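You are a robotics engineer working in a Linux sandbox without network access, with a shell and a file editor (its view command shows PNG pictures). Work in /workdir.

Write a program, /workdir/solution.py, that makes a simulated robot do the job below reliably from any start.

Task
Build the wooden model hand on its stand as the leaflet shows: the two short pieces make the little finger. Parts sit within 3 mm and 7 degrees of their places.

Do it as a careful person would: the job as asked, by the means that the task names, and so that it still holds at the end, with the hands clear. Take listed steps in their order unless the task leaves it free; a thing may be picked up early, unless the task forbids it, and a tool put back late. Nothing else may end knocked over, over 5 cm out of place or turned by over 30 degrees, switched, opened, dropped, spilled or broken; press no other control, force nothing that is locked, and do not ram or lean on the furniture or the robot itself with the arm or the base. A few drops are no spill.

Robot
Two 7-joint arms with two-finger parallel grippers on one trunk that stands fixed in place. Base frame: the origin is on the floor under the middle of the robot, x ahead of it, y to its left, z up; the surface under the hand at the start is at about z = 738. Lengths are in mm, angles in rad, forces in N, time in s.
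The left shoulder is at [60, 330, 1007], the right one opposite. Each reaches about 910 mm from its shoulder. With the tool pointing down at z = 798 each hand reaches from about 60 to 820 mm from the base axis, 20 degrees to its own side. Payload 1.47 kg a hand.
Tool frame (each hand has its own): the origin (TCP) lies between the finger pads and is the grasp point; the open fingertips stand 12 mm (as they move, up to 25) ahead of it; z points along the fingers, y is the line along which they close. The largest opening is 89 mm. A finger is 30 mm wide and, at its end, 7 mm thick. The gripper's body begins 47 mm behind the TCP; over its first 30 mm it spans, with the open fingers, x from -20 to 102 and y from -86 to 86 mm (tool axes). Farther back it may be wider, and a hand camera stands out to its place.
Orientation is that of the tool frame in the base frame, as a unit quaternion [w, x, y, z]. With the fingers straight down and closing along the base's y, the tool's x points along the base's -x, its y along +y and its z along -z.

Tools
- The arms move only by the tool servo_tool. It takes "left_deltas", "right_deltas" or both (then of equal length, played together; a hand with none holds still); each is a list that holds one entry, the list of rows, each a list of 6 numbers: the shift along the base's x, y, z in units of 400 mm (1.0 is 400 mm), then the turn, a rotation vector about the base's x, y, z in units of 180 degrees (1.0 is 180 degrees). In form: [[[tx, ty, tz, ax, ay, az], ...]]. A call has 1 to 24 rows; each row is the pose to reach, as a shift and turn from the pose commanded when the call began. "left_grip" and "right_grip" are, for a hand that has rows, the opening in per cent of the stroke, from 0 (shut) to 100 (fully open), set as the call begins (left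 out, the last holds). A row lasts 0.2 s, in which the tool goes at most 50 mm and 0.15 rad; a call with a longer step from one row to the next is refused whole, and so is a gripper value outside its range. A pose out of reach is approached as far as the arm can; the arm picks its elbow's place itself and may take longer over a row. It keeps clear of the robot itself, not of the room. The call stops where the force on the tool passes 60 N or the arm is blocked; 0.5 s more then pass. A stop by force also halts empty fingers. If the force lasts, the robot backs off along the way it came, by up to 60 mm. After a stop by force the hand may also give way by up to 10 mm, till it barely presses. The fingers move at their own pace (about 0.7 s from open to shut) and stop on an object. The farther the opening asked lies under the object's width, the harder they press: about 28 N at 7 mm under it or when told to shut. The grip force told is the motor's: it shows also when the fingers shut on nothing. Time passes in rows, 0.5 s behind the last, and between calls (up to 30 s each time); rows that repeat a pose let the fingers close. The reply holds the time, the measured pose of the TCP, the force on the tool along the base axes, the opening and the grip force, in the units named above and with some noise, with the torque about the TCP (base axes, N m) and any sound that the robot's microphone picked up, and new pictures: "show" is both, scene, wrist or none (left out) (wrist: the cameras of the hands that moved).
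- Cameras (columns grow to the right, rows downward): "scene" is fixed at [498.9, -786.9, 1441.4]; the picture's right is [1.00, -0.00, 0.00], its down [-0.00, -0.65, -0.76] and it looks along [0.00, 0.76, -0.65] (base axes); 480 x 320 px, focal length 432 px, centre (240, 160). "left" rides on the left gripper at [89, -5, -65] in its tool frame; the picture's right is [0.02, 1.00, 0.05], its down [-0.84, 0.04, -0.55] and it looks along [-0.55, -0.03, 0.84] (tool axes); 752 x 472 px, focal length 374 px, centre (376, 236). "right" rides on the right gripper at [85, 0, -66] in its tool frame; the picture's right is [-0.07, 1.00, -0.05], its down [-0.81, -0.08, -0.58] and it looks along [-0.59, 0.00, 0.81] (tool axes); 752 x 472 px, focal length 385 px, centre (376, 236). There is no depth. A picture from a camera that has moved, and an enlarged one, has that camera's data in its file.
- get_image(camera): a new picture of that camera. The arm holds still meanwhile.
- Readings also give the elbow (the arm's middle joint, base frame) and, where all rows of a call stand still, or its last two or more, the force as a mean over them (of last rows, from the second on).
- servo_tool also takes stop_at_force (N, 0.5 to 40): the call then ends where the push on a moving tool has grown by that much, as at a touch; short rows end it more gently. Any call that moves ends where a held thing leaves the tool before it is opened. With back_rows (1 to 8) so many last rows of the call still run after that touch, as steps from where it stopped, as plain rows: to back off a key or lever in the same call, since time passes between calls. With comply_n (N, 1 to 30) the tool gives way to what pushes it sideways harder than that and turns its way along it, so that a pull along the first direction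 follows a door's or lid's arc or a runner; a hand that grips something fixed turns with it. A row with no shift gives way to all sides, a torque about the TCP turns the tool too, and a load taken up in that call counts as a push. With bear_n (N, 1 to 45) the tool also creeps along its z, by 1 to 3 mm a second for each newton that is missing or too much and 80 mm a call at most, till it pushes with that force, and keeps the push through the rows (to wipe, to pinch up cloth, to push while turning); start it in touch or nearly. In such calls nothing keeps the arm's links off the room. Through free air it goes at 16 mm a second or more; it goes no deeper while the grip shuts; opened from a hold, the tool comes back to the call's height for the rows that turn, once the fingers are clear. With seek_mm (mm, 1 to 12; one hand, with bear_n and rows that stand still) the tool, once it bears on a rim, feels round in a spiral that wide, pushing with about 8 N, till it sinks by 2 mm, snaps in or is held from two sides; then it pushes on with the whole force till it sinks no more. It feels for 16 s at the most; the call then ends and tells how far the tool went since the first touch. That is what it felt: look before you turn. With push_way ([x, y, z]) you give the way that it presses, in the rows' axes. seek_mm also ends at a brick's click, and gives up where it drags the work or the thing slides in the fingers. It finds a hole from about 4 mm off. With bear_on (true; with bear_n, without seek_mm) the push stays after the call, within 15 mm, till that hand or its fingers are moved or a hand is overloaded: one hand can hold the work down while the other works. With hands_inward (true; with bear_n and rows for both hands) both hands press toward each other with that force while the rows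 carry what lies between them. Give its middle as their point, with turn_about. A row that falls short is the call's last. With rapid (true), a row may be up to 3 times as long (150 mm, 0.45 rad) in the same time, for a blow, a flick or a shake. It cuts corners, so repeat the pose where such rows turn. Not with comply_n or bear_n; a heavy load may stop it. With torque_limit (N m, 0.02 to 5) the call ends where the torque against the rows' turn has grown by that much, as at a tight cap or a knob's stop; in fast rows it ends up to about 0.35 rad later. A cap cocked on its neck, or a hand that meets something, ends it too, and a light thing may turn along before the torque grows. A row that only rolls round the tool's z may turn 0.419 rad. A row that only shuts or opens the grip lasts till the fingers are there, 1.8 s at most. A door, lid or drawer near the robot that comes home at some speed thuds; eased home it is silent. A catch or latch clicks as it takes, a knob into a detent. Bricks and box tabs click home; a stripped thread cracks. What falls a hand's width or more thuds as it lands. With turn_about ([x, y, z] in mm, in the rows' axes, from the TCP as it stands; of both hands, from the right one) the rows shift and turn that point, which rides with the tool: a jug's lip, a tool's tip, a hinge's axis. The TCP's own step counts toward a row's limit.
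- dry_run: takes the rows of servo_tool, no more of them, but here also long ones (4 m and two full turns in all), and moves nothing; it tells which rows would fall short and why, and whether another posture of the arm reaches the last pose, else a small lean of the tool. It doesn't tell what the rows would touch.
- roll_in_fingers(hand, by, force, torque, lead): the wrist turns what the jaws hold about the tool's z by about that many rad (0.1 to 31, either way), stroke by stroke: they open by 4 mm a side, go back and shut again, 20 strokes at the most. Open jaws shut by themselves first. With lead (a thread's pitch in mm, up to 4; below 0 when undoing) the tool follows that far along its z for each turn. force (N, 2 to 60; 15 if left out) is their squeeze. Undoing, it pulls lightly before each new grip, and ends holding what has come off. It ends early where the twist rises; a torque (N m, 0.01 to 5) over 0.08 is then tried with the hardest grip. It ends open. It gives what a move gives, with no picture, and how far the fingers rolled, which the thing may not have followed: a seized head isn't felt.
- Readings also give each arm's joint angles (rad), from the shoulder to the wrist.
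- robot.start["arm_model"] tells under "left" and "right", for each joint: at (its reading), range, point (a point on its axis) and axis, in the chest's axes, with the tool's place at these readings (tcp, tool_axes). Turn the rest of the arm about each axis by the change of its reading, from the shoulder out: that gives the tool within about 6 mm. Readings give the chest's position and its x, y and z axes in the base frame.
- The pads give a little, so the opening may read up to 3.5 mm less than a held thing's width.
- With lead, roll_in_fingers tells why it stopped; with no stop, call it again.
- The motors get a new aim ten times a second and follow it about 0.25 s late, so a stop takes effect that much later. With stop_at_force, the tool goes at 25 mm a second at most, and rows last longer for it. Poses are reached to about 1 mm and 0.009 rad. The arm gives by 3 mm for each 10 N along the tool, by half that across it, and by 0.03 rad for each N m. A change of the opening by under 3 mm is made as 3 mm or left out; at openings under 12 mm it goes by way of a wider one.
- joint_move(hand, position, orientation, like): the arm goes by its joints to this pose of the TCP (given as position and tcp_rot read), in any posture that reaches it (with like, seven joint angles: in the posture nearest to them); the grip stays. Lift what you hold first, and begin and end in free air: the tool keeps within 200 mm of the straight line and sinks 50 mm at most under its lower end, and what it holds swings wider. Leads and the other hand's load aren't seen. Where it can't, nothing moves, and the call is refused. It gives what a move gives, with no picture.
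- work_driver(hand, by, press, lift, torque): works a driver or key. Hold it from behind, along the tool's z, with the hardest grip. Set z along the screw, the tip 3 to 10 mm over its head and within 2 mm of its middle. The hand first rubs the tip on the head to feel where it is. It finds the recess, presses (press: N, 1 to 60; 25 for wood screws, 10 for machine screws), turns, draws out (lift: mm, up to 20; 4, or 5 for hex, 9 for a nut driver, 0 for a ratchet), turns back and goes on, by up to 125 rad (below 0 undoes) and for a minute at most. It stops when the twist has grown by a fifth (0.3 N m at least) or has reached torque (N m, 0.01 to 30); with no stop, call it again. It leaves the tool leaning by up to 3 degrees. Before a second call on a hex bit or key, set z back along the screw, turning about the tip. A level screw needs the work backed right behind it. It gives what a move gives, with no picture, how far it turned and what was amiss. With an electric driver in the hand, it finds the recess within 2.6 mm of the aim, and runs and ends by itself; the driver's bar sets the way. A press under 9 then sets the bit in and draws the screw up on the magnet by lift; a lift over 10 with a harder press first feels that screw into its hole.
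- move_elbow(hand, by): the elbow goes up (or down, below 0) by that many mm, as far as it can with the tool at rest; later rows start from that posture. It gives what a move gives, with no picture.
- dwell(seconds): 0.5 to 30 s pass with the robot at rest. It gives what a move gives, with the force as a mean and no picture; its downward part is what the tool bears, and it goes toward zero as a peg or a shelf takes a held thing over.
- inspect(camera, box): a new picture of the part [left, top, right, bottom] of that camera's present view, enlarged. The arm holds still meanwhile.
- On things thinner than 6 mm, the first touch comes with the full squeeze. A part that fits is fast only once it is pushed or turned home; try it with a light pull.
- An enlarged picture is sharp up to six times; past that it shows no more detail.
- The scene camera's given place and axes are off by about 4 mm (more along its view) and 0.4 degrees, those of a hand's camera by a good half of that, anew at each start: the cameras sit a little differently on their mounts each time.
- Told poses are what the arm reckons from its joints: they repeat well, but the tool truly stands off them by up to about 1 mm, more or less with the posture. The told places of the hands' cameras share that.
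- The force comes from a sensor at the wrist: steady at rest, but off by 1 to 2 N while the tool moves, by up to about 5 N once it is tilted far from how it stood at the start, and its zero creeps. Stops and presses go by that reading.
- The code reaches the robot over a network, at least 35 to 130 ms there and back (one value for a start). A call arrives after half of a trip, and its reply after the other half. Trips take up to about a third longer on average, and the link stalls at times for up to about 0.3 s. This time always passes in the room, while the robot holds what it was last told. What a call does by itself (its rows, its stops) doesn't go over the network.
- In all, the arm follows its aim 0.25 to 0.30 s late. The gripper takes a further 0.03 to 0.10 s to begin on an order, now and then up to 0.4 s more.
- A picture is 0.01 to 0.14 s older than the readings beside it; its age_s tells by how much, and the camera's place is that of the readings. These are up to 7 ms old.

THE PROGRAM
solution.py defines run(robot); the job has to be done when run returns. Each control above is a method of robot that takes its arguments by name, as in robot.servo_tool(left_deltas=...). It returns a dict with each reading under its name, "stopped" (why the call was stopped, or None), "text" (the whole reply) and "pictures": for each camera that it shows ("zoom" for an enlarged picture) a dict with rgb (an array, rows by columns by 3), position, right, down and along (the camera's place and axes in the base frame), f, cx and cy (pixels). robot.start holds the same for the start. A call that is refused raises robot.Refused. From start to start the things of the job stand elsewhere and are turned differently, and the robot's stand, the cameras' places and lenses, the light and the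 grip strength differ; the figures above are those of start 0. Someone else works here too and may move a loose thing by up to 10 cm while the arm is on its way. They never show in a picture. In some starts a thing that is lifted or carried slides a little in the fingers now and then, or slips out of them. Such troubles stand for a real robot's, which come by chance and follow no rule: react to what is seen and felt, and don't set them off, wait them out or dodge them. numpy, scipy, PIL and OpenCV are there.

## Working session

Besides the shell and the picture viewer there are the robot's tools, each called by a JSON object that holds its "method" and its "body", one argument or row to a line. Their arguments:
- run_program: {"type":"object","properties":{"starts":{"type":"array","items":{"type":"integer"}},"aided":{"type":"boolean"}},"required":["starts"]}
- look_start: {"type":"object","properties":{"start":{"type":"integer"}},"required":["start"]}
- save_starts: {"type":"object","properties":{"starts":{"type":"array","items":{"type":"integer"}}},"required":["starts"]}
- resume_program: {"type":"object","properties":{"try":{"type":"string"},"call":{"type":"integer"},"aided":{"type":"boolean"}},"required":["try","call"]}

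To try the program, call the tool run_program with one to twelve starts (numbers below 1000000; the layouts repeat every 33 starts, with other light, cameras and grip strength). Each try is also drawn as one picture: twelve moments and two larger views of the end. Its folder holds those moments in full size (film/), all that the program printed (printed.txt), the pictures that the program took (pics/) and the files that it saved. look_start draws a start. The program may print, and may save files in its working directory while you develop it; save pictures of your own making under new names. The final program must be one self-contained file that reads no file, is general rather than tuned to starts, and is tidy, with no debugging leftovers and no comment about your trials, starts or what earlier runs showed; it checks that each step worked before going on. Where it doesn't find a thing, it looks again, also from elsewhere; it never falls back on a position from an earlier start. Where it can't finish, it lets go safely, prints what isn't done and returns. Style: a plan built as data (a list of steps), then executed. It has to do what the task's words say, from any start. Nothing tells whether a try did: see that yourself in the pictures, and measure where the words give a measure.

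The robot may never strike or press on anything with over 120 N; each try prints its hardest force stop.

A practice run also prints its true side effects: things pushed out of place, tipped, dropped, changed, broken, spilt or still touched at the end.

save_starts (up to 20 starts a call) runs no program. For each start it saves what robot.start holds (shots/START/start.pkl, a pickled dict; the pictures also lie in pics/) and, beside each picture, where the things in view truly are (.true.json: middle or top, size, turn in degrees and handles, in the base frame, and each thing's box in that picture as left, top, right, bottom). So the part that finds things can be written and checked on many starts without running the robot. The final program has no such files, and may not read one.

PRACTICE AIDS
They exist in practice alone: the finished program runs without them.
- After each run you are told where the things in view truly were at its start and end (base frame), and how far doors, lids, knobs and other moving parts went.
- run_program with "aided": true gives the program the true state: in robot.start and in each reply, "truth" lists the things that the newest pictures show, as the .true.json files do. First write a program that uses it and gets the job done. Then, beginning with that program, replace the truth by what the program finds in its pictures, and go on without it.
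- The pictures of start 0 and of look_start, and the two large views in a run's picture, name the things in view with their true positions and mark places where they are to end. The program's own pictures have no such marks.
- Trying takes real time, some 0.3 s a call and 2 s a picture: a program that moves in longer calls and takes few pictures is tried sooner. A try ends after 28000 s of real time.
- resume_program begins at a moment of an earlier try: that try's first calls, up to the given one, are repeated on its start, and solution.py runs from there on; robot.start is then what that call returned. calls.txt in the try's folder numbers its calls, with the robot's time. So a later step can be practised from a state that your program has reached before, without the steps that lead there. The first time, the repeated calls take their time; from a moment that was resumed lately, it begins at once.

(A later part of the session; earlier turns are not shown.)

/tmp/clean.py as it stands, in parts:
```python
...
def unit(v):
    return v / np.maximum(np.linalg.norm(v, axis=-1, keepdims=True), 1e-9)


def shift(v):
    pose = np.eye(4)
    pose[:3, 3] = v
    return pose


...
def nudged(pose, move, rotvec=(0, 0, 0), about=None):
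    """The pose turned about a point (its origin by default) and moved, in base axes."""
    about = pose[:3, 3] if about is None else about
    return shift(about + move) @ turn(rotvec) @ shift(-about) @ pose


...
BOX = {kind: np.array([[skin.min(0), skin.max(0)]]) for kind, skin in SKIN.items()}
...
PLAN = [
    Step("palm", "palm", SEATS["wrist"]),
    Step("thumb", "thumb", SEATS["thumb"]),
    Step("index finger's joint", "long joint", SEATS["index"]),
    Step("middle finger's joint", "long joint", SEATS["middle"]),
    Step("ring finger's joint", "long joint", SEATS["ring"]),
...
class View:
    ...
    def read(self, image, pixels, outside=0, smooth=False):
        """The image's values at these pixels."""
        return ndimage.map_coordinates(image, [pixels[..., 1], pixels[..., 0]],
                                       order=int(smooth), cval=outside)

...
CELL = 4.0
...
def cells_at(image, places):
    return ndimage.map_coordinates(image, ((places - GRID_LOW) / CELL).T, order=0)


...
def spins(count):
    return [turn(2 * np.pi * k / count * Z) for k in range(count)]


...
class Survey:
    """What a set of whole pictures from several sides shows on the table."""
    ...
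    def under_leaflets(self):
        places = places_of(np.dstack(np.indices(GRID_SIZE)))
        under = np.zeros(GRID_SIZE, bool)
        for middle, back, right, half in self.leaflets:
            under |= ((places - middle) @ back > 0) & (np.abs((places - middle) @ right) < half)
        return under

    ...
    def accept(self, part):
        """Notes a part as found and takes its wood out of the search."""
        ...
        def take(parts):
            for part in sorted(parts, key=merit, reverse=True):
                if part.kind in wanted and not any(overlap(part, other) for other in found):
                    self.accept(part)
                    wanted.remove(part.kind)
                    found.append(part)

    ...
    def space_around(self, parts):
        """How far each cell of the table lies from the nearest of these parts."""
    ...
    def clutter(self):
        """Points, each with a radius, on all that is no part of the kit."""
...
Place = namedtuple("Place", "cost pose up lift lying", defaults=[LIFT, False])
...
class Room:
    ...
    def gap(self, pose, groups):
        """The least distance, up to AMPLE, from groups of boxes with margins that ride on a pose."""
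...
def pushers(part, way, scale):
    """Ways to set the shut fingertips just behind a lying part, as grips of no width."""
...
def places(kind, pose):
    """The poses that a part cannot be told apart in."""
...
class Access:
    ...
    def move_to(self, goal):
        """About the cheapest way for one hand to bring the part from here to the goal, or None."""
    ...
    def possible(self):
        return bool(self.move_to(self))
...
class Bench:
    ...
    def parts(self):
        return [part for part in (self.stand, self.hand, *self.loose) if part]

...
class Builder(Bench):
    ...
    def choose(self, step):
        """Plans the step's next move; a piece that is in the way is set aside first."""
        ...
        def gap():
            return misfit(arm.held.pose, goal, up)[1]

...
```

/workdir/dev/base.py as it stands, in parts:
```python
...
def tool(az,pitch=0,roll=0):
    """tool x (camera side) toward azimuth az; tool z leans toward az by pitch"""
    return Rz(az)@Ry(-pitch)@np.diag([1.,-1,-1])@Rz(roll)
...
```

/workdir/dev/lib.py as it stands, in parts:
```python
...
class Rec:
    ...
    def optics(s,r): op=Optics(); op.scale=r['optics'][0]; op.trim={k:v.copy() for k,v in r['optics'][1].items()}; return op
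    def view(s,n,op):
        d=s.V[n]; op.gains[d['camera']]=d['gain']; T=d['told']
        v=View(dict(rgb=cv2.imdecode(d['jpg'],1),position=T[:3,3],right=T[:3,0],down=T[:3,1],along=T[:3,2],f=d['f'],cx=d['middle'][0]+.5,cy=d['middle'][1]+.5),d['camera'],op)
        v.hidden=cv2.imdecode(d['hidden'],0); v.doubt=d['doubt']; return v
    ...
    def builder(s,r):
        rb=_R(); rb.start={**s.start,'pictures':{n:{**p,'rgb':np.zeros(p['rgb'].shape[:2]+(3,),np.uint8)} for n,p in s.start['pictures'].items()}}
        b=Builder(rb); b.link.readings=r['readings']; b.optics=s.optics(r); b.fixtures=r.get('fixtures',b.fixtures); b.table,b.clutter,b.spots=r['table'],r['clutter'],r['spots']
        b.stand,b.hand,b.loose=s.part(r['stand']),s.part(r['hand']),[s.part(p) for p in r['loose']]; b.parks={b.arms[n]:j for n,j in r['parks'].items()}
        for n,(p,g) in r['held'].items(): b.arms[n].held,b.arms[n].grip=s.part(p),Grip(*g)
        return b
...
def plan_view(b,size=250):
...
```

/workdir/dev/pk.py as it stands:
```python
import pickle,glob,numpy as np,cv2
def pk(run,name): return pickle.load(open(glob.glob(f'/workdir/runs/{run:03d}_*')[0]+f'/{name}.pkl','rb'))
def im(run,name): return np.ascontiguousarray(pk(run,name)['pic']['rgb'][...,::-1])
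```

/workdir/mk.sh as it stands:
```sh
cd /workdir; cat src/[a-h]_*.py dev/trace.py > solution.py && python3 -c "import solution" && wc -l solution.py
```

```bash
cd /workdir && cat > dev/t20.py <<'E'
exec(open('/workdir/dev/lib.py').read())
R=Rec('036_start503')
sts=[r for r in R.recs if r['who']=='state']; tours=[r for r in R.recs if r['who']=='tour']
st=sts[int(sys.argv[1])]; t=[t for t in tours if t['n']<st['n']][-1]; op=R.optics(st)
S=Survey([R.view(n,op) for n in t['views']],st['table']); b=R.builder(st); b.inland=S.inland
part=b.loose[0]; self=b
im=plan_view(b); 
cv2.imwrite('/tmp/pv.png',cv2.resize(im,None,fx=2.2,fy=2.2,interpolation=0))
room, box = self.room(self.arms["left"], part), [(self.scale * BOX[part.kind], 0)]
room.table = -np.inf
middle, least = part.middle(self.scale), min(room.gap(shift(3 * Z) @ part.pose, box), 0) - 3
print(middle,least,part.pose)
ways = [length * spin[:3, 0] for length in (60, 100, 140, 180) for spin in spins(16)]
ways.sort(key=lambda way: min((np.linalg.norm(middle + way - spot) for spot in self.spots), default=0))
for way in ways:
    ends = [nudged(part.pose, way - 15 * unit(way), yaw * Z, middle) for yaw in (0, np.pi / 2)]
    path = [nudged(part.pose, share * way + 3 * Z) for share in np.linspace(0.1, 1, 12)]
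    inl=cells_at(self.inland, (middle + way)[None, :2])[0]; g=min(room.gap(pose, box) for pose in path)
    if not inl: continue
    e=[self.access(part, places(part.kind, end), 1.5).possible() for end in ends] if g>least else None
    m=None
    if g>least:
        access = self.access(part, [Place(0, part.pose, unit(way), np.linalg.norm(way))], 2.0, grips=pushers(part, unit(way), self.scale))
        m=access.move_to(access)
    print(way.round(),'gap %.1f'%g,e,m and round(m.cost,1))
E
python3 dev/t20.py 0
```

```text
[ 687.09 -418.06  759.06] -7.399237 [[  -0.08   -0.09   -0.99  722.56]
 [  -1.      0.04    0.08 -420.9 ]
 [   0.03    0.99   -0.1   762.5 ]
 [   0.      0.      0.      1.  ]]
[  0. 180.   0.] gap -12.4 None None
[  0. 140.   0.] gap -12.6 None None
[ 69. 166.   0.] gap -13.5 None None
[ 54. 129.   0.] gap -13.6 None None
[  0. 100.   0.] gap -12.5 None None
[-69. 166.   0.] gap -15.6 None None
[-54. 129.   0.] gap -14.2 None None
[38. 92.  0.] gap -13.6 None None
[-127.  127.    0.] gap -15.6 None None
[-38.  92.   0.] gap -9.0 None None
[99. 99.  0.] gap -16.8 None None
[127. 127.   0.] gap -17.0 None None
[ 0. 60.  0.] gap -12.6 None None
[71. 71.  0.] gap -17.0 None None
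[23. 55.  0.] gap -13.6 None None
[-23.  55.   0.] gap -9.5 None None
[-99.  99.   0.] gap -15.6 None None
[-71.  71.   0.] gap -11.5 None None
[42. 42.  0.] gap -15.8 None None
[-42.  42.   0.] gap -13.9 None None
[92. 38.  0.] gap -18.0 None None
[55. 23.  0.] gap -17.9 None None
[129.  54.   0.] gap -19.0 None None
[-55.  23.   0.] gap -16.1 None None
[-92.  38.   0.] gap -16.0 None None
[60.  0.  0.] gap -6.3 [False, False] None
[166.  69.   0.] gap -19.6 None None
[-60.   0.   0.] gap -16.5 None None
[100.   0.   0.] gap -19.6 None None
[ 55. -23.   0.] gap -19.5 None None
[-55. -23.   0.] gap -17.1 None None
[140.   0.   0.] gap -19.6 None None
[ 42. -42.   0.] gap -19.6 None None
[-42. -42.   0.] gap -17.6 None None
[ 92. -38.   0.] gap -19.6 None None
[ 23. -55.   0.] gap -19.2 None None
[-23. -55.   0.] gap -9.5 None None
[ -0. -60.   0.] gap -15.9 None None
[180.   0.   0.] gap -19.6 None None
[ 71. -71.   0.] gap -19.6 None None
[129. -54.   0.] gap -19.6 None None
[ 38. -92.   0.] gap -19.6 None None
[  -0. -100.    0.] gap -18.1 None None
[166. -69.   0.] gap -19.6 None None
[ 99. -99.   0.] gap -19.6 None None
[  54. -129.    0.] gap -19.6 None None
[ 127. -127.    0.] gap -19.6 None None
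```

View /tmp/pv.png

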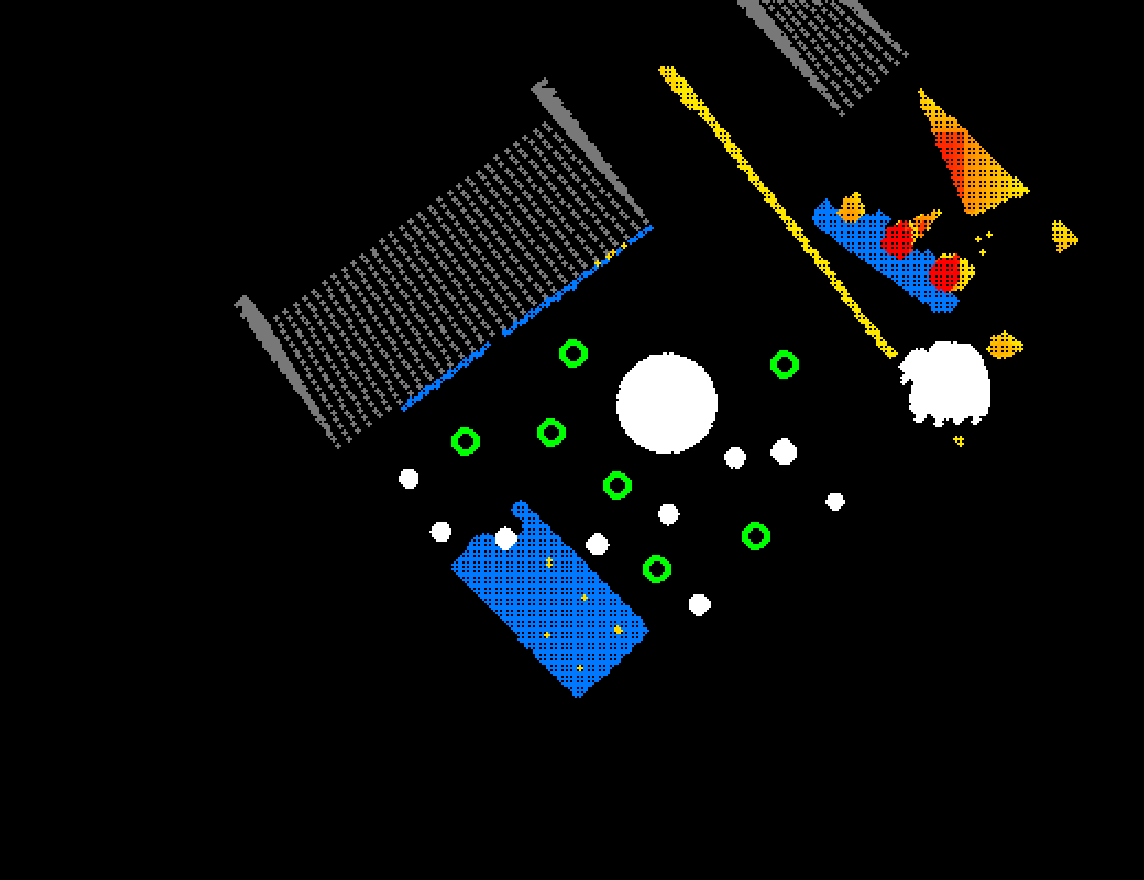

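```bash
cd /workdir && cat src/e_survey.py
```

```text
# --------------------------------------------- finding what is on the table

WOOD, MAT, PALE, DARK = range(4)
TABLE_GUESS = 740.0
CELL = 4.0
GRID_LOW = np.array([180.0, -600.0])
GRID_SIZE = (220, 350)
FARTHEST = 950.0
BOARD_HEIGHT = 12.0
LEAFLET_LEAN = np.radians(28)
LEAFLET_DEPTH = 195.0


def homography(view, z):
    """The mapping from the cells of a level plane to the view's pixels."""
    plane = np.array([[0, CELL, GRID_LOW[0]], [CELL, 0, GRID_LOW[1]], [0, 0, z], [0, 0, 1]])
    lens = np.array([[view.f, 0, view.middle[0]], [0, view.f, view.middle[1]], [0, 0, 1]])
    return lens @ inverse(view.pose)[:3] @ plane


def summed(views, images, z):
    """The sum of the views' images, laid on the cells of a level plane."""
    flags = cv2.INTER_LINEAR | cv2.WARP_INVERSE_MAP
    return sum(cv2.warpPerspective(image, homography(view, z), GRID_SIZE[::-1], flags=flags)
               for view, image in zip(views, images))


def shares(views, stuffs, z):
    """For each cell of a level plane, the share of the views that show each stuff there."""
    counts = summed(views, stuffs, z)
    seen = counts.sum(2, keepdims=True)
    return counts / np.maximum(seen, 1) * (seen > 2.5)


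def table_height(views, guess):
    """The height at which the views agree best on where the mat shows."""
    stuffs = [view.stuffs() for view in views]
    heights = guess + np.arange(-36, 37, 2.0)
    mats = [shares(views, stuffs, z)[..., MAT] for z in heights]
    return heights[np.argmax([np.sum(np.square(np.gradient(mat))) for mat in mats])]


def places_of(cells):
    return GRID_LOW + CELL * np.asarray(cells)


def cells_at(image, places):
    return ndimage.map_coordinates(image, ((places - GRID_LOW) / CELL).T, order=0)


Leaflet = namedtuple("Leaflet", "middle back right half")
Guess = namedtuple("Guess", "likeness kind poses")


def longest_edge(points, ways):
    """The longest straight run among border points that face the same way."""
    line = max(((np.abs((points - p) @ w) < 6) & (ways @ w > 0.95) for p, w in zip(points, ways)), key=np.sum)
    edge, back = points[line], unit(ways[line].mean(0))
    along = np.linalg.svd(edge - edge.mean(0), full_matrices=False)[2][0]
    back = unit(back - (back @ along) * along)
    right = back[::-1] * [1, -1]
    stations = np.sort((edge - edge.mean(0)) @ right)
    run = max(np.split(stations, np.flatnonzero(np.diff(stations) > 130) + 1), key=len)
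    return Leaflet(edge.mean(0) + right * (run[0] + run[-1]) / 2, back, right, np.ptp(run) / 2 + 15)


def peaks(image, blur, count):
    """The places of an image's highest peaks."""
    image = ndimage.gaussian_filter(image, blur / CELL)
    tops = np.argwhere((image == ndimage.maximum_filter(image, 5)) & (image > 0.02 * image.max()))
    return places_of(tops[np.argsort(-image[tuple(tops.T)])[:count]])


def spins(count):
    return [turn(2 * np.pi * k / count * Z) for k in range(count)]


def freedom(part):
    """How far a part that rests on the table may shift and turn, in its own axes; it may lie aslant."""
    vertical = np.abs(part.pose[2, :3]) > 0.7
    return np.r_[np.where(vertical, 1.0, 20), np.where(vertical, 0.5, 1e-4 if part.upright else 0.04)]


def lying_poses(kind, scale, count):
    """The poses of a part that lies on the origin, pointing so many ways."""
    tilt, sides = (0.03, (1,)) if kind in PIECES else (0.1, (1, -1))
    return [spin @ shift(0.94 * RADIUS[kind] * scale * Z) @ turn(side * (np.pi / 2 + tilt) * X)
            @ shift(-MIDDLE[kind] * scale) for spin in spins(count) for side in sides]


def merit(part):
    return part.merit


class Survey:
    """What a set of whole pictures from several sides shows on the table."""

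    def __init__(self, views, table):
        self.views, self.table = views, table
        self.optics = views[0].optics
        stuffs = [view.stuffs() for view in views]
        self.ground = shares(views, stuffs, table)
        self.raised = shares(views, stuffs, table + BOARD_HEIGHT)
        self.plain = self.raised[..., PALE] + self.raised[..., DARK]
        mat = ndimage.binary_opening(self.ground[..., MAT] > 0.4, iterations=2)
        top = np.zeros(GRID_SIZE, np.uint8)
        if mat.any():
            cv2.fillConvexPoly(top, cv2.convexHull(np.int32(np.argwhere(mat)[:, ::-1])), 1)
        self.inland = ndimage.binary_erosion(top, iterations=8)
        self.leaflets = self.find_leaflets()
        self.top = ndimage.binary_dilation(top, iterations=7) & ~self.under_leaflets()
        self.top[int((FARTHEST - GRID_LOW[0]) / CELL):] = False
        self.boards = ndimage.binary_opening((self.plain > 0.6) & (self.raised[..., MAT] < 0.15), iterations=2)
        self.wood = self.carve(stuffs, ndimage.binary_erosion(top))
        self.parts = []

    def carve(self, stuffs, mat):
        """How likely each cell above the table is to hold wood: no view may show anything else there.

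        The table's rim and the floor are wooden too, so near them it should also show in front of the mat.
        What glares in front of the bare mat may be wood.
        """
        bare = mat & ~ndimage.binary_dilation(ndimage.binary_erosion(self.boards, iterations=5), iterations=9)
        votes = []
        for view, stuff in zip(self.views, stuffs):
            on_mat, on_bare = (cv2.warpPerspective(np.float32(mask), homography(view, self.table), view.hidden.shape[::-1])
                               for mask in (mat, bare))
            other = (1.6 * stuff[..., MAT] + 0.8 * (stuff[..., PALE] + stuff[..., DARK])) * (1 - view.glare * on_bare)
            votes.append(np.dstack([cv2.erode(other, None), stuff[..., WOOD] * on_mat, stuff.sum(2)]))
        layers = (cv2.split(summed(self.views, votes, self.table + height)) for height in np.arange(0, 245, CELL))
        return np.dstack([np.exp(-against) * np.minimum(0.3 + 0.5 * proof + self.inland, 1) * (seen > 2.5)
                          for against, proof, seen in layers])

    def find_leaflets(self):
        """The lower edges of the kit's leaflet, which is the nearest, and of one that stands to its right."""
        mat = self.ground[..., MAT]
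        pale = ndimage.gaussian_filter(self.ground[..., PALE] - mat, 1.0)
        slope = np.dstack(np.gradient(pale))
        border = (np.linalg.norm(slope, axis=2) > 0.15) & (np.abs(pale) < 0.4)
        points, ways = places_of(np.argwhere(border)), unit(slope[border])
        likely = np.sum(ways * unit(points), 1) > 0.25
        likely &= (cells_at(mat, points - 10 * ways) > 0.6) & (cells_at(pale, points + 10 * ways) > 0.4)
        for depth in (60, 100, 135):
            likely &= cells_at(mat, points + depth * ways) < 0.5
        leaflets, chosen = [], likely & (np.linalg.norm(points, axis=1) < FARTHEST + 120)
        while len(leaflets) < 2 and chosen.sum() > 20:
            middle, back, right, _ = longest_edge(points[chosen], ways[chosen])
            chosen = likely & (np.abs((points - middle) @ back) < 12)
            leaflet = longest_edge(points[chosen], ways[chosen])
            if leaflet.half < 45:
                break
            leaflets.append(leaflet)
            likely &= (ways @ back > 0.8) & ((points - leaflet.middle) @ right > leaflet.half)
            chosen = likely
        return leaflets

    def under_leaflets(self):
        places = places_of(np.dstack(np.indices(GRID_SIZE)))
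        under = np.zeros(GRID_SIZE, bool)
        for middle, back, right, half in self.leaflets:
            under |= ((places - middle) @ back > 0) & (np.abs((places - middle) @ right) < half)
        return under

    def wood_at(self, points):
        cells = (points - np.r_[GRID_LOW, self.table]) / CELL
        return ndimage.map_coordinates(self.wood, np.moveaxis(cells, -1, 0), order=0)

    def likeness(self, kind, poses):
        """How much more wood there is inside the part than around it, at each pose."""
        inside, around = (
            self.wood_at(probes[kind] * self.optics.scale @ poses[:, :3, :3].transpose(0, 2, 1)
                         + poses[:, None, :3, 3]).mean(1) for probes in (INSIDE, AROUND))
        return inside - around

    def guess(self, kind, place, levels, rests):
        """The likeliest of some ways in which a part may rest near a place."""
        upright_piece = kind in PIECES and len(rests) == 1
        offsets = lattice([-2, -2], [2, 2], 1) * (2.5 if upright_piece else 6)
        spots = [shift([*place + offset, self.table + level]) for offset in offsets for level in levels]
        poses = (np.array(spots)[:, None] @ np.array(rests)).reshape(-1, 4, 4)
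        likeness = self.likeness(kind, poses)
        pose = poses[likeness.argmax()]
        if upright_piece:
            return Guess(likeness.max(), kind, [shift([*pose[:2, 3], self.table + level]) for level in levels])
        return Guess(likeness.max(), kind, Part(kind, pose).both_ways(self.optics.scale))

    def guesses(self, kinds, place, levels):
        """What may stand or lie near a place."""
        for kind in sorted(set(kinds)):
            lying = np.array_split(lying_poses(kind, self.optics.scale, 24), 8)[:4 * (kind != "stand")]
            for rests in (spins(1 if kind in PIECES else 24), *lying):
                yield self.guess(kind, place, levels, rests)

    def levels_at(self, place):
        """The heights above the table on which a piece may rest: its own, and that of the board."""
        row, column = np.int32((place - GRID_LOW) / CELL)
        below = self.plain[max(row - 4, 0):row + 5, max(column - 4, 0):column + 5]
        return [0, BOARD_HEIGHT * self.optics.scale][:1 + (below.mean() > 0.25)]

    def match(self, kind, poses, views=None, built=()):
        """The part at that one of the poses which fits the pictures best."""
        tries = [Part(kind, pose, built) for pose in poses]
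        near = [part for part in self.parts if distance(part.pose, poses[0]) < 160]
        for part in tries:
            fit([part], views or self.views, freedom(part), (8, 6, 4, 3, 2, 1.5) if views else (7, 5, 3, 2, 2), near)
            part.merit = part.support + 0.5 * self.likeness(kind, part.pose[None])[0]
        return max(tries, key=merit)

    def accept(self, part):
        """Notes a part as found and takes its wood out of the search."""
        self.parts.append(part)
        skin = carry(part.pose, SKIN[part.kind] * self.optics.scale)
        cells = np.round((skin - np.r_[GRID_LOW, self.table]) / CELL).astype(int)
        low = np.maximum(cells.min(0) - 4, 0)
        block = self.wood[tuple(slice(a, b) for a, b in zip(low, cells.max(0) + 5))]
        mask = np.zeros(block.shape, bool)
        mask[tuple(np.clip(cells - low, 0, np.array(block.shape) - 1).T)] = True
        block[ndimage.binary_fill_holes(ndimage.binary_dilation(mask))] = 0

    def confirmed(self, part):
        """The part fitted once more, provided that it fits well."""
        part = self.match(part.kind, [part.pose], built=part.built)
        if part.support < SEEN or part.merit < 0.55:
            raise Setback(f"the {part.kind} is not in sight")
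        return part

    def likeliest(self, kind, column):
        """The best match for the stand or the palm among the bulks in a map of wood."""
        places = peaks((column - ndimage.gaussian_filter(column, 40 / CELL)) * self.top, 12, 12)
        guesses = sorted((guess for place in places for guess in self.guesses([kind], place, [0])),
                         key=lambda guess: -guess.likeness - 0.15 * guess.poses[0][2, 2])
        poses = [pose for guess in guesses[:7] if guess.likeness > 0.1 for pose in guess.poses]
        if not poses:
            raise Setback(f"the {kind} is not in sight")
        return self.match(kind, poses)

    def likeliest_stand(self):
        """The best match where wood stands in the middle of a plain ring."""
        ring = np.abs(np.hypot(*np.indices((25, 25)) - 12) * CELL - 40) < 6
        ringed = ndimage.percentile_filter(self.plain, 30, footprint=ring)
        return self.likeliest("stand", self.wood[..., 2:16].mean(2) * ringed)

    def find_palm(self):
        """The loose palm. Lying, it is nearly round, so then it is tried in every direction."""
        palm = self.likeliest("palm", self.wood[..., 2:16].mean(2))
        if not palm.upright:
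            centre = INSIDE["palm"].mean(0) * self.optics.scale
            guesses = (self.guess("palm", (carry(palm.pose, centre) - carry(rest, centre))[:2], [0], [rest])
                       for rest in lying_poses("palm", self.optics.scale, 24))
            palm = self.match("palm", [guess.poses[0] for guess in guesses])
        return self.confirmed(palm)

    def find_hand(self, stand, built):
        """The palm on the stand, with these pieces built onto it, or None if the stand is bare."""
        wrist = stand.seat(PLAN[0], self.optics.scale)
        if self.wood_at(carry(wrist, lattice([-4, -4, 30], [4, 4, 58], 4))).mean() < 0.4:
            return None
        inside = Part("palm", np.eye(4), built).points(INSIDE, self.optics.scale)
        poses = sorted((wrist @ spin for spin in spins(48)), key=lambda pose: -self.wood_at(carry(pose, inside)).mean())
        return self.confirmed(self.match("palm", poses[:6], built=built))

    def find_pieces(self, wanted, near_views, former, mistakes):
        """Accepts as many of the wanted pieces as can be made out; doubtful ones are seen from close by.

        A piece counts for more where the former survey had it, and for less where a mistake was made.
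        """
        scale, wanted, found = self.optics.scale, list(wanted), []

        def overlap(a, b):
            return np.linalg.norm((a.middle(scale) - b.middle(scale))[:2]) < 13

        def rated(part):
            part.merit += 0.25 * any(part.kind == old.kind and distance(part.pose, old.pose) < 4 for old in former)
            part.merit -= 0.1 * sum(overlap(part, old) * (1 + (part.kind == old.kind)) for old in mistakes)
            return part

        def readings(place, share, least, views=None):
            guesses = list(self.guesses(wanted, place, self.levels_at(place)))
            enough = max([least] + [share * guess.likeness for guess in guesses])
            return [rated(self.match(kind, poses, views)) for likeness, kind, poses in guesses if likeness > enough]

        def take(parts):
            for part in sorted(parts, key=merit, reverse=True):
                if part.kind in wanted and not any(overlap(part, other) for other in found):
                    self.accept(part)
                    wanted.remove(part.kind)
                    found.append(part)

        column = self.wood[..., 2:12].mean(2) + self.wood[..., 2:4].mean(2) / 2
        places = peaks((column - ndimage.grey_opening(column, 9)) * self.top, 4, 36)
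        tries = [rated(self.match(old.kind, [old.pose])) for old in former if old.kind in wanted]
        tries += [part for place in places for part in readings(place, 0.8, 0.5)]
        take(part for part in tries if part.merit > 1.15)
        places = [place for place in places if all(np.linalg.norm(part.middle(scale)[:2] - place) > 13 for part in found)]
        tries += [part for place in places for part in readings(place, 0.5, 0.05)]
        visited, limit = [], len(wanted) + 3
        for part in sorted(tries, key=lambda part: -part.merit - part.support - part.evidence / 150):
            if wanted and len(visited) < limit and not any(overlap(part, other) for other in found + visited):
                visited.append(part)
                views = near_views(part.middle(scale))
                seen = [self.match(part.kind, part.both_ways(scale), views),
                        *readings(part.middle(scale)[:2], 0.4, 0.05, views)]
                take(part for part in seen if part.support > SURE)
        mistakes += [part for part in visited if not any(overlap(part, other) for other in found)]
        return found

    def space_around(self, parts):
        """How far each cell of the table lies from the nearest of these parts."""
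        free = np.ones(GRID_SIZE, bool)
        free[0, 0] = False
        for part in parts:
            cells = np.int32((part.points(SKIN, self.optics.scale)[:, :2] - GRID_LOW) / CELL + 0.5)
            free[tuple(np.clip(cells, 0, np.array(GRID_SIZE) - 1).T)] = False
        return ndimage.distance_transform_edt(free) * CELL

    def board_pegs(self):
        """The cells in which a peg may stand on a board: there, the pictures have a dark spot."""
        spots = [cv2.morphologyEx(np.log(view.light + 20), cv2.MORPH_BLACKHAT, np.ones((11, 11))) > 0.15
                 for view in self.views]
        votes = [np.float32((spot - 0.25) * (view.hidden == 0)) for view, spot in zip(self.views, spots)]
        pegs = summed(self.views, votes, self.table + 14.5) > 0
        pegs &= ndimage.binary_erosion(ndimage.binary_fill_holes(self.boards), iterations=3)
        return ndimage.binary_dilation(pegs & (self.space_around(part for part in self.parts if not part.upright) > 6))

    def clutter(self):
        """Points, each with a radius, on all that is no part of the kit."""
        places = places_of(np.dstack(np.indices(GRID_SIZE)))
        open_top = self.inland & ~self.under_leaflets() & (self.space_around(self.parts) > 14)
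        pegs = self.board_pegs()
        boards = (self.boards | pegs) & self.top
        heights = np.where(pegs, 17.5, 10.5) * self.optics.scale
        clouds = [padded(np.c_[places[boards], self.table + heights[boards]], 2.0)]
        wood = ndimage.maximum_filter(self.wood, (1, 1, 3))[..., 4:] > 0.45
        heights = CELL * (3 + np.cumprod(wood, 2).sum(2)) * open_top
        heights[heights > 80] += 40
        for height in np.arange(14, heights.max(), 6.0):
            clouds.append(padded(np.insert(places[heights > height], 2, self.table + height, 1), 4.0))
        return np.vstack([*clouds, self.backdrop()])

    def backdrop(self):
        """Points, each with a radius, on the leaflets and on the wall behind them."""
        clouds = [np.zeros((0, 4))]
        for middle, back, right, half in self.leaflets:
            up = np.arange(0, 286, 15.0)
            front, radius = up * np.tan(LEAFLET_LEAN) + 6, 13 + 0.05 * up
            lines = [(share, front) for share in np.linspace(-1, 1, int(half / 7))]
            lines += itertools.product((-1, 1), np.linspace(front, LEAFLET_DEPTH, 14)[1:])
            for share, depth in lines:
                line = middle + np.outer(share * (half - radius), right) + np.outer(depth, back)
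                clouds.append(padded(np.c_[line, self.table + up], radius))
        for middle, back, right, _ in self.leaflets[:1]:
            across, up = lattice([-800, 0], [800, 800], 60).T
            clouds.append(padded(np.c_[middle + np.outer(across, right) + 235 * back, self.table + up], 45.0))
        return np.vstack(clouds)

    def free_spots(self):
        """Places on the bare mat, the handiest first."""
        bare = (self.ground[..., MAT] > 0.5) & ~self.under_leaflets()
        space = np.minimum(ndimage.distance_transform_edt(bare) * CELL, 80)
        places = places_of(np.dstack(np.indices(GRID_SIZE)))
        worth = np.where(space > 40, space - 0.2 * np.linalg.norm(places - [480, 0], axis=2), -np.inf)
        spots = []
        while len(spots) < 7 and np.isfinite(worth.max()):
            spots.append(places.reshape(-1, 2)[worth.argmax()])
            worth[np.linalg.norm(places - spots[-1], axis=2) < 90] = -np.inf
        return [np.r_[spot, self.table] for spot in spots]
```

```bash
cd /workdir && cat > dev/t21.py <<'E'
exec(open('/workdir/dev/lib.py').read())
R=Rec('036_start503')
sts=[r for r in R.recs if r['who']=='state']; tours=[r for r in R.recs if r['who']=='tour']
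ims=[]
for k in map(int,sys.argv[1:]):
    st=sts[k]; t=[t for t in tours if t['n']<st['n']][-1]; op=R.optics(st)
    S=Survey([R.view(n,op) for n in t['views']],st['table']); b=R.builder(st); b.inland=S.inland
    for p in b.parts(): S.accept(p)
    wood = ndimage.maximum_filter(S.wood, (1, 1, 3))[..., 4:] > 0.45
    h = CELL * (3 + np.cumprod(wood, 2).sum(2)) * (S.inland & ~S.under_leaflets() & (S.space_around(S.parts) > 14))
    c=h[90:200,20:130][::-1,::-1]
    im=np.zeros(c.shape+(3,),np.uint8); im[c>0]=50; im[c==16]=(0,255,255); im[c==20]=(0,255,0); im[c==24]=(255,128,0); im[c>24]=(0,0,255)
    ims.append(cv2.resize(im,None,fx=3,fy=3,interpolation=0))
    b.clutter=S.clutter(); t0=time.time()
    try:
        m=b.choose(PLAN[0]); print(k,m.arm.name,m.grip.width,round(m.cost,1),m.grip.tool[:3,3],m.grip.tool[:3,2],m.take.place.up,m.take.place.lift,m.give.tool[:3,3],round(time.time()-t0))
    except Setback as e: print(k,e,round(time.time()-t0))
ims+=[ims[0]*0]*(-len(ims)%4)
cv2.imwrite('/tmp/pv.png',np.vstack([np.hstack(ims[i:i+4]) for i in range(0,len(ims),4)]))
E
python3 - <<'E'
import sys
sys.path.insert(0,'/workdir/dev'); from ed import sub
sub('e',('''        heights[heights > 80] += 40
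''','''        heights = np.where(heights > 24, heights + 40 * (heights > 80), ndimage.grey_opening(heights, 3))
'''),
('''        """Points, each with a radius, on all that is no part of the kit."""''','''        """Points, each with a radius, on all that is no part of the kit; low, thin wood is just bare table."""'''))
E
python3 dev/t21.py 0 1 2 3 4 5 6 7
```

```text
0 right 0 1.0 [52.48 17.14 39.65] [-0.07 -0.9  -0.44] [0. 1. 0.] 140.0 [ 677.26 -469.29  777.56] 16
1 right 0 1.0 [52.56 17.09 39.81] [-0.07 -0.9  -0.43] [0. 1. 0.] 140.0 [ 677.19 -469.88  776.93] 17
2 right 0 1.0 [52.5  16.85 39.62] [-0.08 -0.9  -0.44] [0. 1. 0.] 140.0 [ 676.84 -469.68  776.21] 16
3 right 0 0.9 [52.52 16.95 39.58] [-0.08 -0.9  -0.43] [0. 1. 0.] 140.0 [ 677.27 -469.66  777.04] 17
4 right 0 1.0 [52.65 16.3  39.8 ] [-0.08 -0.89 -0.44] [0. 1. 0.] 140.0 [ 677.   -470.33  776.08] 17
5 right 0 1.0 [52.59 16.99 39.79] [-0.07 -0.9  -0.43] [0. 1. 0.] 140.0 [ 677.19 -469.23  777.49] 18
6 right 0 1.1 [52.64 16.82 39.96] [-0.08 -0.9  -0.44] [0. 1. 0.] 140.0 [ 677.42 -469.92  776.96] 17
7 right 0 0.5 [59.35 14.03 33.01] [ 0.06 -1.   -0.02] [0. 1. 0.] 140.0 [ 674.32 -473.49  774.46] 17
```

View /tmp/pv.png

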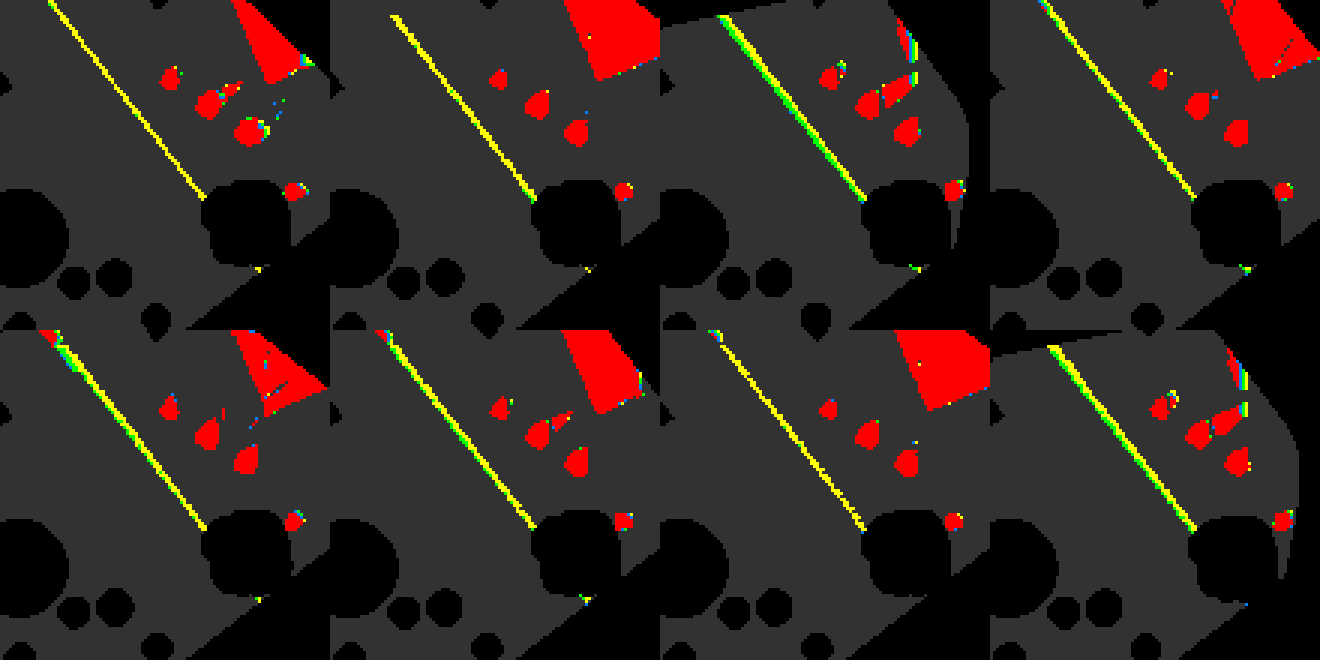

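```bash
cd /workdir && python3 - <<'E'
import sys
sys.path.insert(0,'/workdir/dev'); from ed import sub
sub('e',('''        heights = np.where(heights > 24, heights + 40 * (heights > 80), ndimage.grey_opening(heights, 3))
''','''        low = (heights < 25) & ~ndimage.binary_fill_holes(boards)
        heights = np.where(low, ndimage.grey_opening(heights, 3), heights + 40 * (heights > 80))
'''),
('''on all that is no part of the kit; low, thin wood is just bare table."""''','''on all that is no part of the kit; a low streak of wood is bare table."""'''))
E
python3 dev/t21.py 0 2 4 && sh mk.sh
```

```text
0 right 0 1.0 [52.48 17.14 39.65] [-0.07 -0.9  -0.44] [0. 1. 0.] 140.0 [ 677.26 -469.29  777.56] 17
2 right 0 1.0 [52.5  16.85 39.62] [-0.08 -0.9  -0.44] [0. 1. 0.] 140.0 [ 676.84 -469.68  776.21] 16
4 right 0 1.0 [52.65 16.3  39.8 ] [-0.08 -0.89 -0.44] [0. 1. 0.] 140.0 [ 677.   -470.33  776.08] 18
2230 solution.py
```

{"method": "resume_program", "body": {
  "try": "034_start503",
  "call": 74
}}

```text
start 503: the program ran to its end; ended at 989 s after 495 calls; force stops 0; side effects: none; picture: runs/037_start503/film.png
truly, at the start (base frame, mm): wrist stand middle [660.0, -107.0, 774.0], turned -62.0 degrees; wooden palm middle [756.0, -295.0, 790.0], turned 5.0 degrees; long finger joint middle [506.0, -30.0, 767.0], turned 146.0 degrees; long fingertip middle [538.0, -108.0, 768.0], turned -131.0 degrees; long finger joint middle [440.0, -141.0, 767.0], turned -160.0 degrees; long fingertip middle [600.0, -180.0, 768.0], turned 32.0 degrees; long finger joint middle [514.0, 69.0, 778.0], turned -161.0 degrees; long fingertip middle [520.0, 140.0, 768.0], turned 106.0 degrees; short finger joint middle [578.0, 175.0, 762.0], turned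 87.0 degrees; short fingertip middle [552.0, -289.0, 762.0], turned 166.0 degrees; thick thumb middle [607.0, -234.0, 771.0], turned 155.0 degrees; peg board middle [448.0, 22.0, 754.0], turned -46.0 degrees; peep sight middle [700.0, -444.0, 766.0], turned 22.0 degrees; grooved post middle [796.0, -406.0, 828.0], turned -35.0 degrees; grooved post middle [832.0, -355.0, 828.0], turned -35.0 degrees; leaflet middle [809.0, 134.0, 876.0], turned -54.0 degrees
truly, at the end (base frame, mm): wrist stand middle [660.0, -107.0, 774.0], turned -62.0 degrees; wooden palm middle [663.0, -113.0, 833.0], turned 118.0 degrees; long finger joint middle [655.0, -98.0, 885.0], turned -139.0 degrees; long fingertip middle [665.0, -115.0, 922.0], turned -57.0 degrees; long finger joint middle [665.0, -116.0, 888.0], turned -76.0 degrees; long fingertip middle [655.0, -98.0, 918.0], turned 180.0 degrees; long finger joint middle [674.0, -134.0, 884.0], turned -118.0 degrees; long fingertip middle [675.0, -133.0, 918.0], turned 151.0 degrees; short finger joint middle [646.0, -80.0, 873.0], turned 40.0 degrees; short fingertip middle [646.0, -79.0, 895.0], turned -76.0 degrees; thick thumb middle [690.0, -162.0, 843.0], turned 107.0 degrees; door lever middle [664.0, 654.0, 1026.0], turned to -0.0 degrees (shut 0.0, open 40.0)
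truly, parts that move: door lever turns from 0 (shut) to 40 (open) degrees: -0 at the start, -0 to -0 on the way, -0 at the end
```

```bash
cd /workdir && grep -v '^$' runs/037_start503/printed.txt | grep -E "^[a-zA-Z]|CHOOSE palm|STOP|     palm|NOTE|SOUND" | cut -c1-170 | head -40
```

```text
     palm [ 687. -418.  759.] up -0.1 yaw -95 m1.04 s0.71 
[58 t282 c92] CHOOSE palm right [ 722. -421.  762.] cost 0.6+0.2+0.2 tcp[52.4 17.1 39.6] z[-0.07 -0.9  -0.44] to [ 677. -469.  777.]
palm: the palm had to be pushed into the open
     palm [ 699. -286.  759.] up -0.1 yaw -124 m1.04 s0.66 
[96 t361 c156] CHOOSE palm right [ 608. -235.  745.] cost 0.0+0.0+0.0 tcp[ 0.   0.  44.9] z[ 0. -0. -1.] to [ 516. -200.  787.]
[119 t434 c157]   STOP servo_tool 3 stopped in row 4 (right hand): the force on the tool changed by as much as was asked; the commanded pose now lies on the row's line, a
[121 t438 c175] CHOOSE palm right [ 728. -305.  763.] cost 0.1+0.1+0.1 tcp[66.2 16.8 53.4] z[-0.11 -0.99 -0.01] to [ 646. -329.  775.]
palm: the palm had to be pushed into the open
     palm [ 780. -192.  760.] up -0.1 yaw -147 m0.99 s0.66 
[158 t513 c234] CHOOSE palm right [ 799. -222.  764.] cost 7.8+2.5+0.8 tcp[-10.3  12.7  99.8] z[-0.   -0.97 -0.26] to [ 653. -121.  888.]
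[169 t573 c234]   STOP servo_tool 2.5 stopped in row 5 (right hand): the force on the tool changed by as much as was asked; the commanded pose now lies on the row's line,
[191 t611 c251]   NOTE 0.4 mm 0.1 deg
[225 t650 c257]   NOTE 0.7 mm 0.9 deg
[257 t690 c260]   NOTE 0.4 mm 0.0 deg
[286 t723 c263]   NOTE 0.2 mm 0.4 deg
[314 t754 c266]   NOTE 0.0 mm 0.5 deg
[347 t800 c278]   NOTE 0.2 mm 0.1 deg
[382 t844 c282]   NOTE 0.8 mm 0.4 deg
[408 t878 c286]   STOP servo_tool 7 stopped in row 8 (right hand): the force on the tool changed by as much as was asked; the commanded pose now lies on the row's line, a
[425 t897 c288]   NOTE 0.1 mm 0.4 deg
[457 t941 c293]   NOTE 0.7 mm 0.4 deg
[487 t979 c301]   NOTE 0.7 mm 0.2 deg
The hand is built.
```

```bash
cd /workdir && rm -rf src_v9 && cp -r src src_v9 && cat src/[a-h]_*.py > solution.py && python3 -c "import solution" && wc -l solution.py && md5sum solution.py && tail -8 solution.py
```

```text
2153 solution.py
981d0fa4df9a2c9d8ff844f404f0de81  solution.py


def run(robot):
    builder = Builder(robot)
    builder.execute()
    builder.leave()
    undone = [step.name for step in builder.undone()]
    print("Not done: " + ", ".join(undone) if undone else "The hand is built.")
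```

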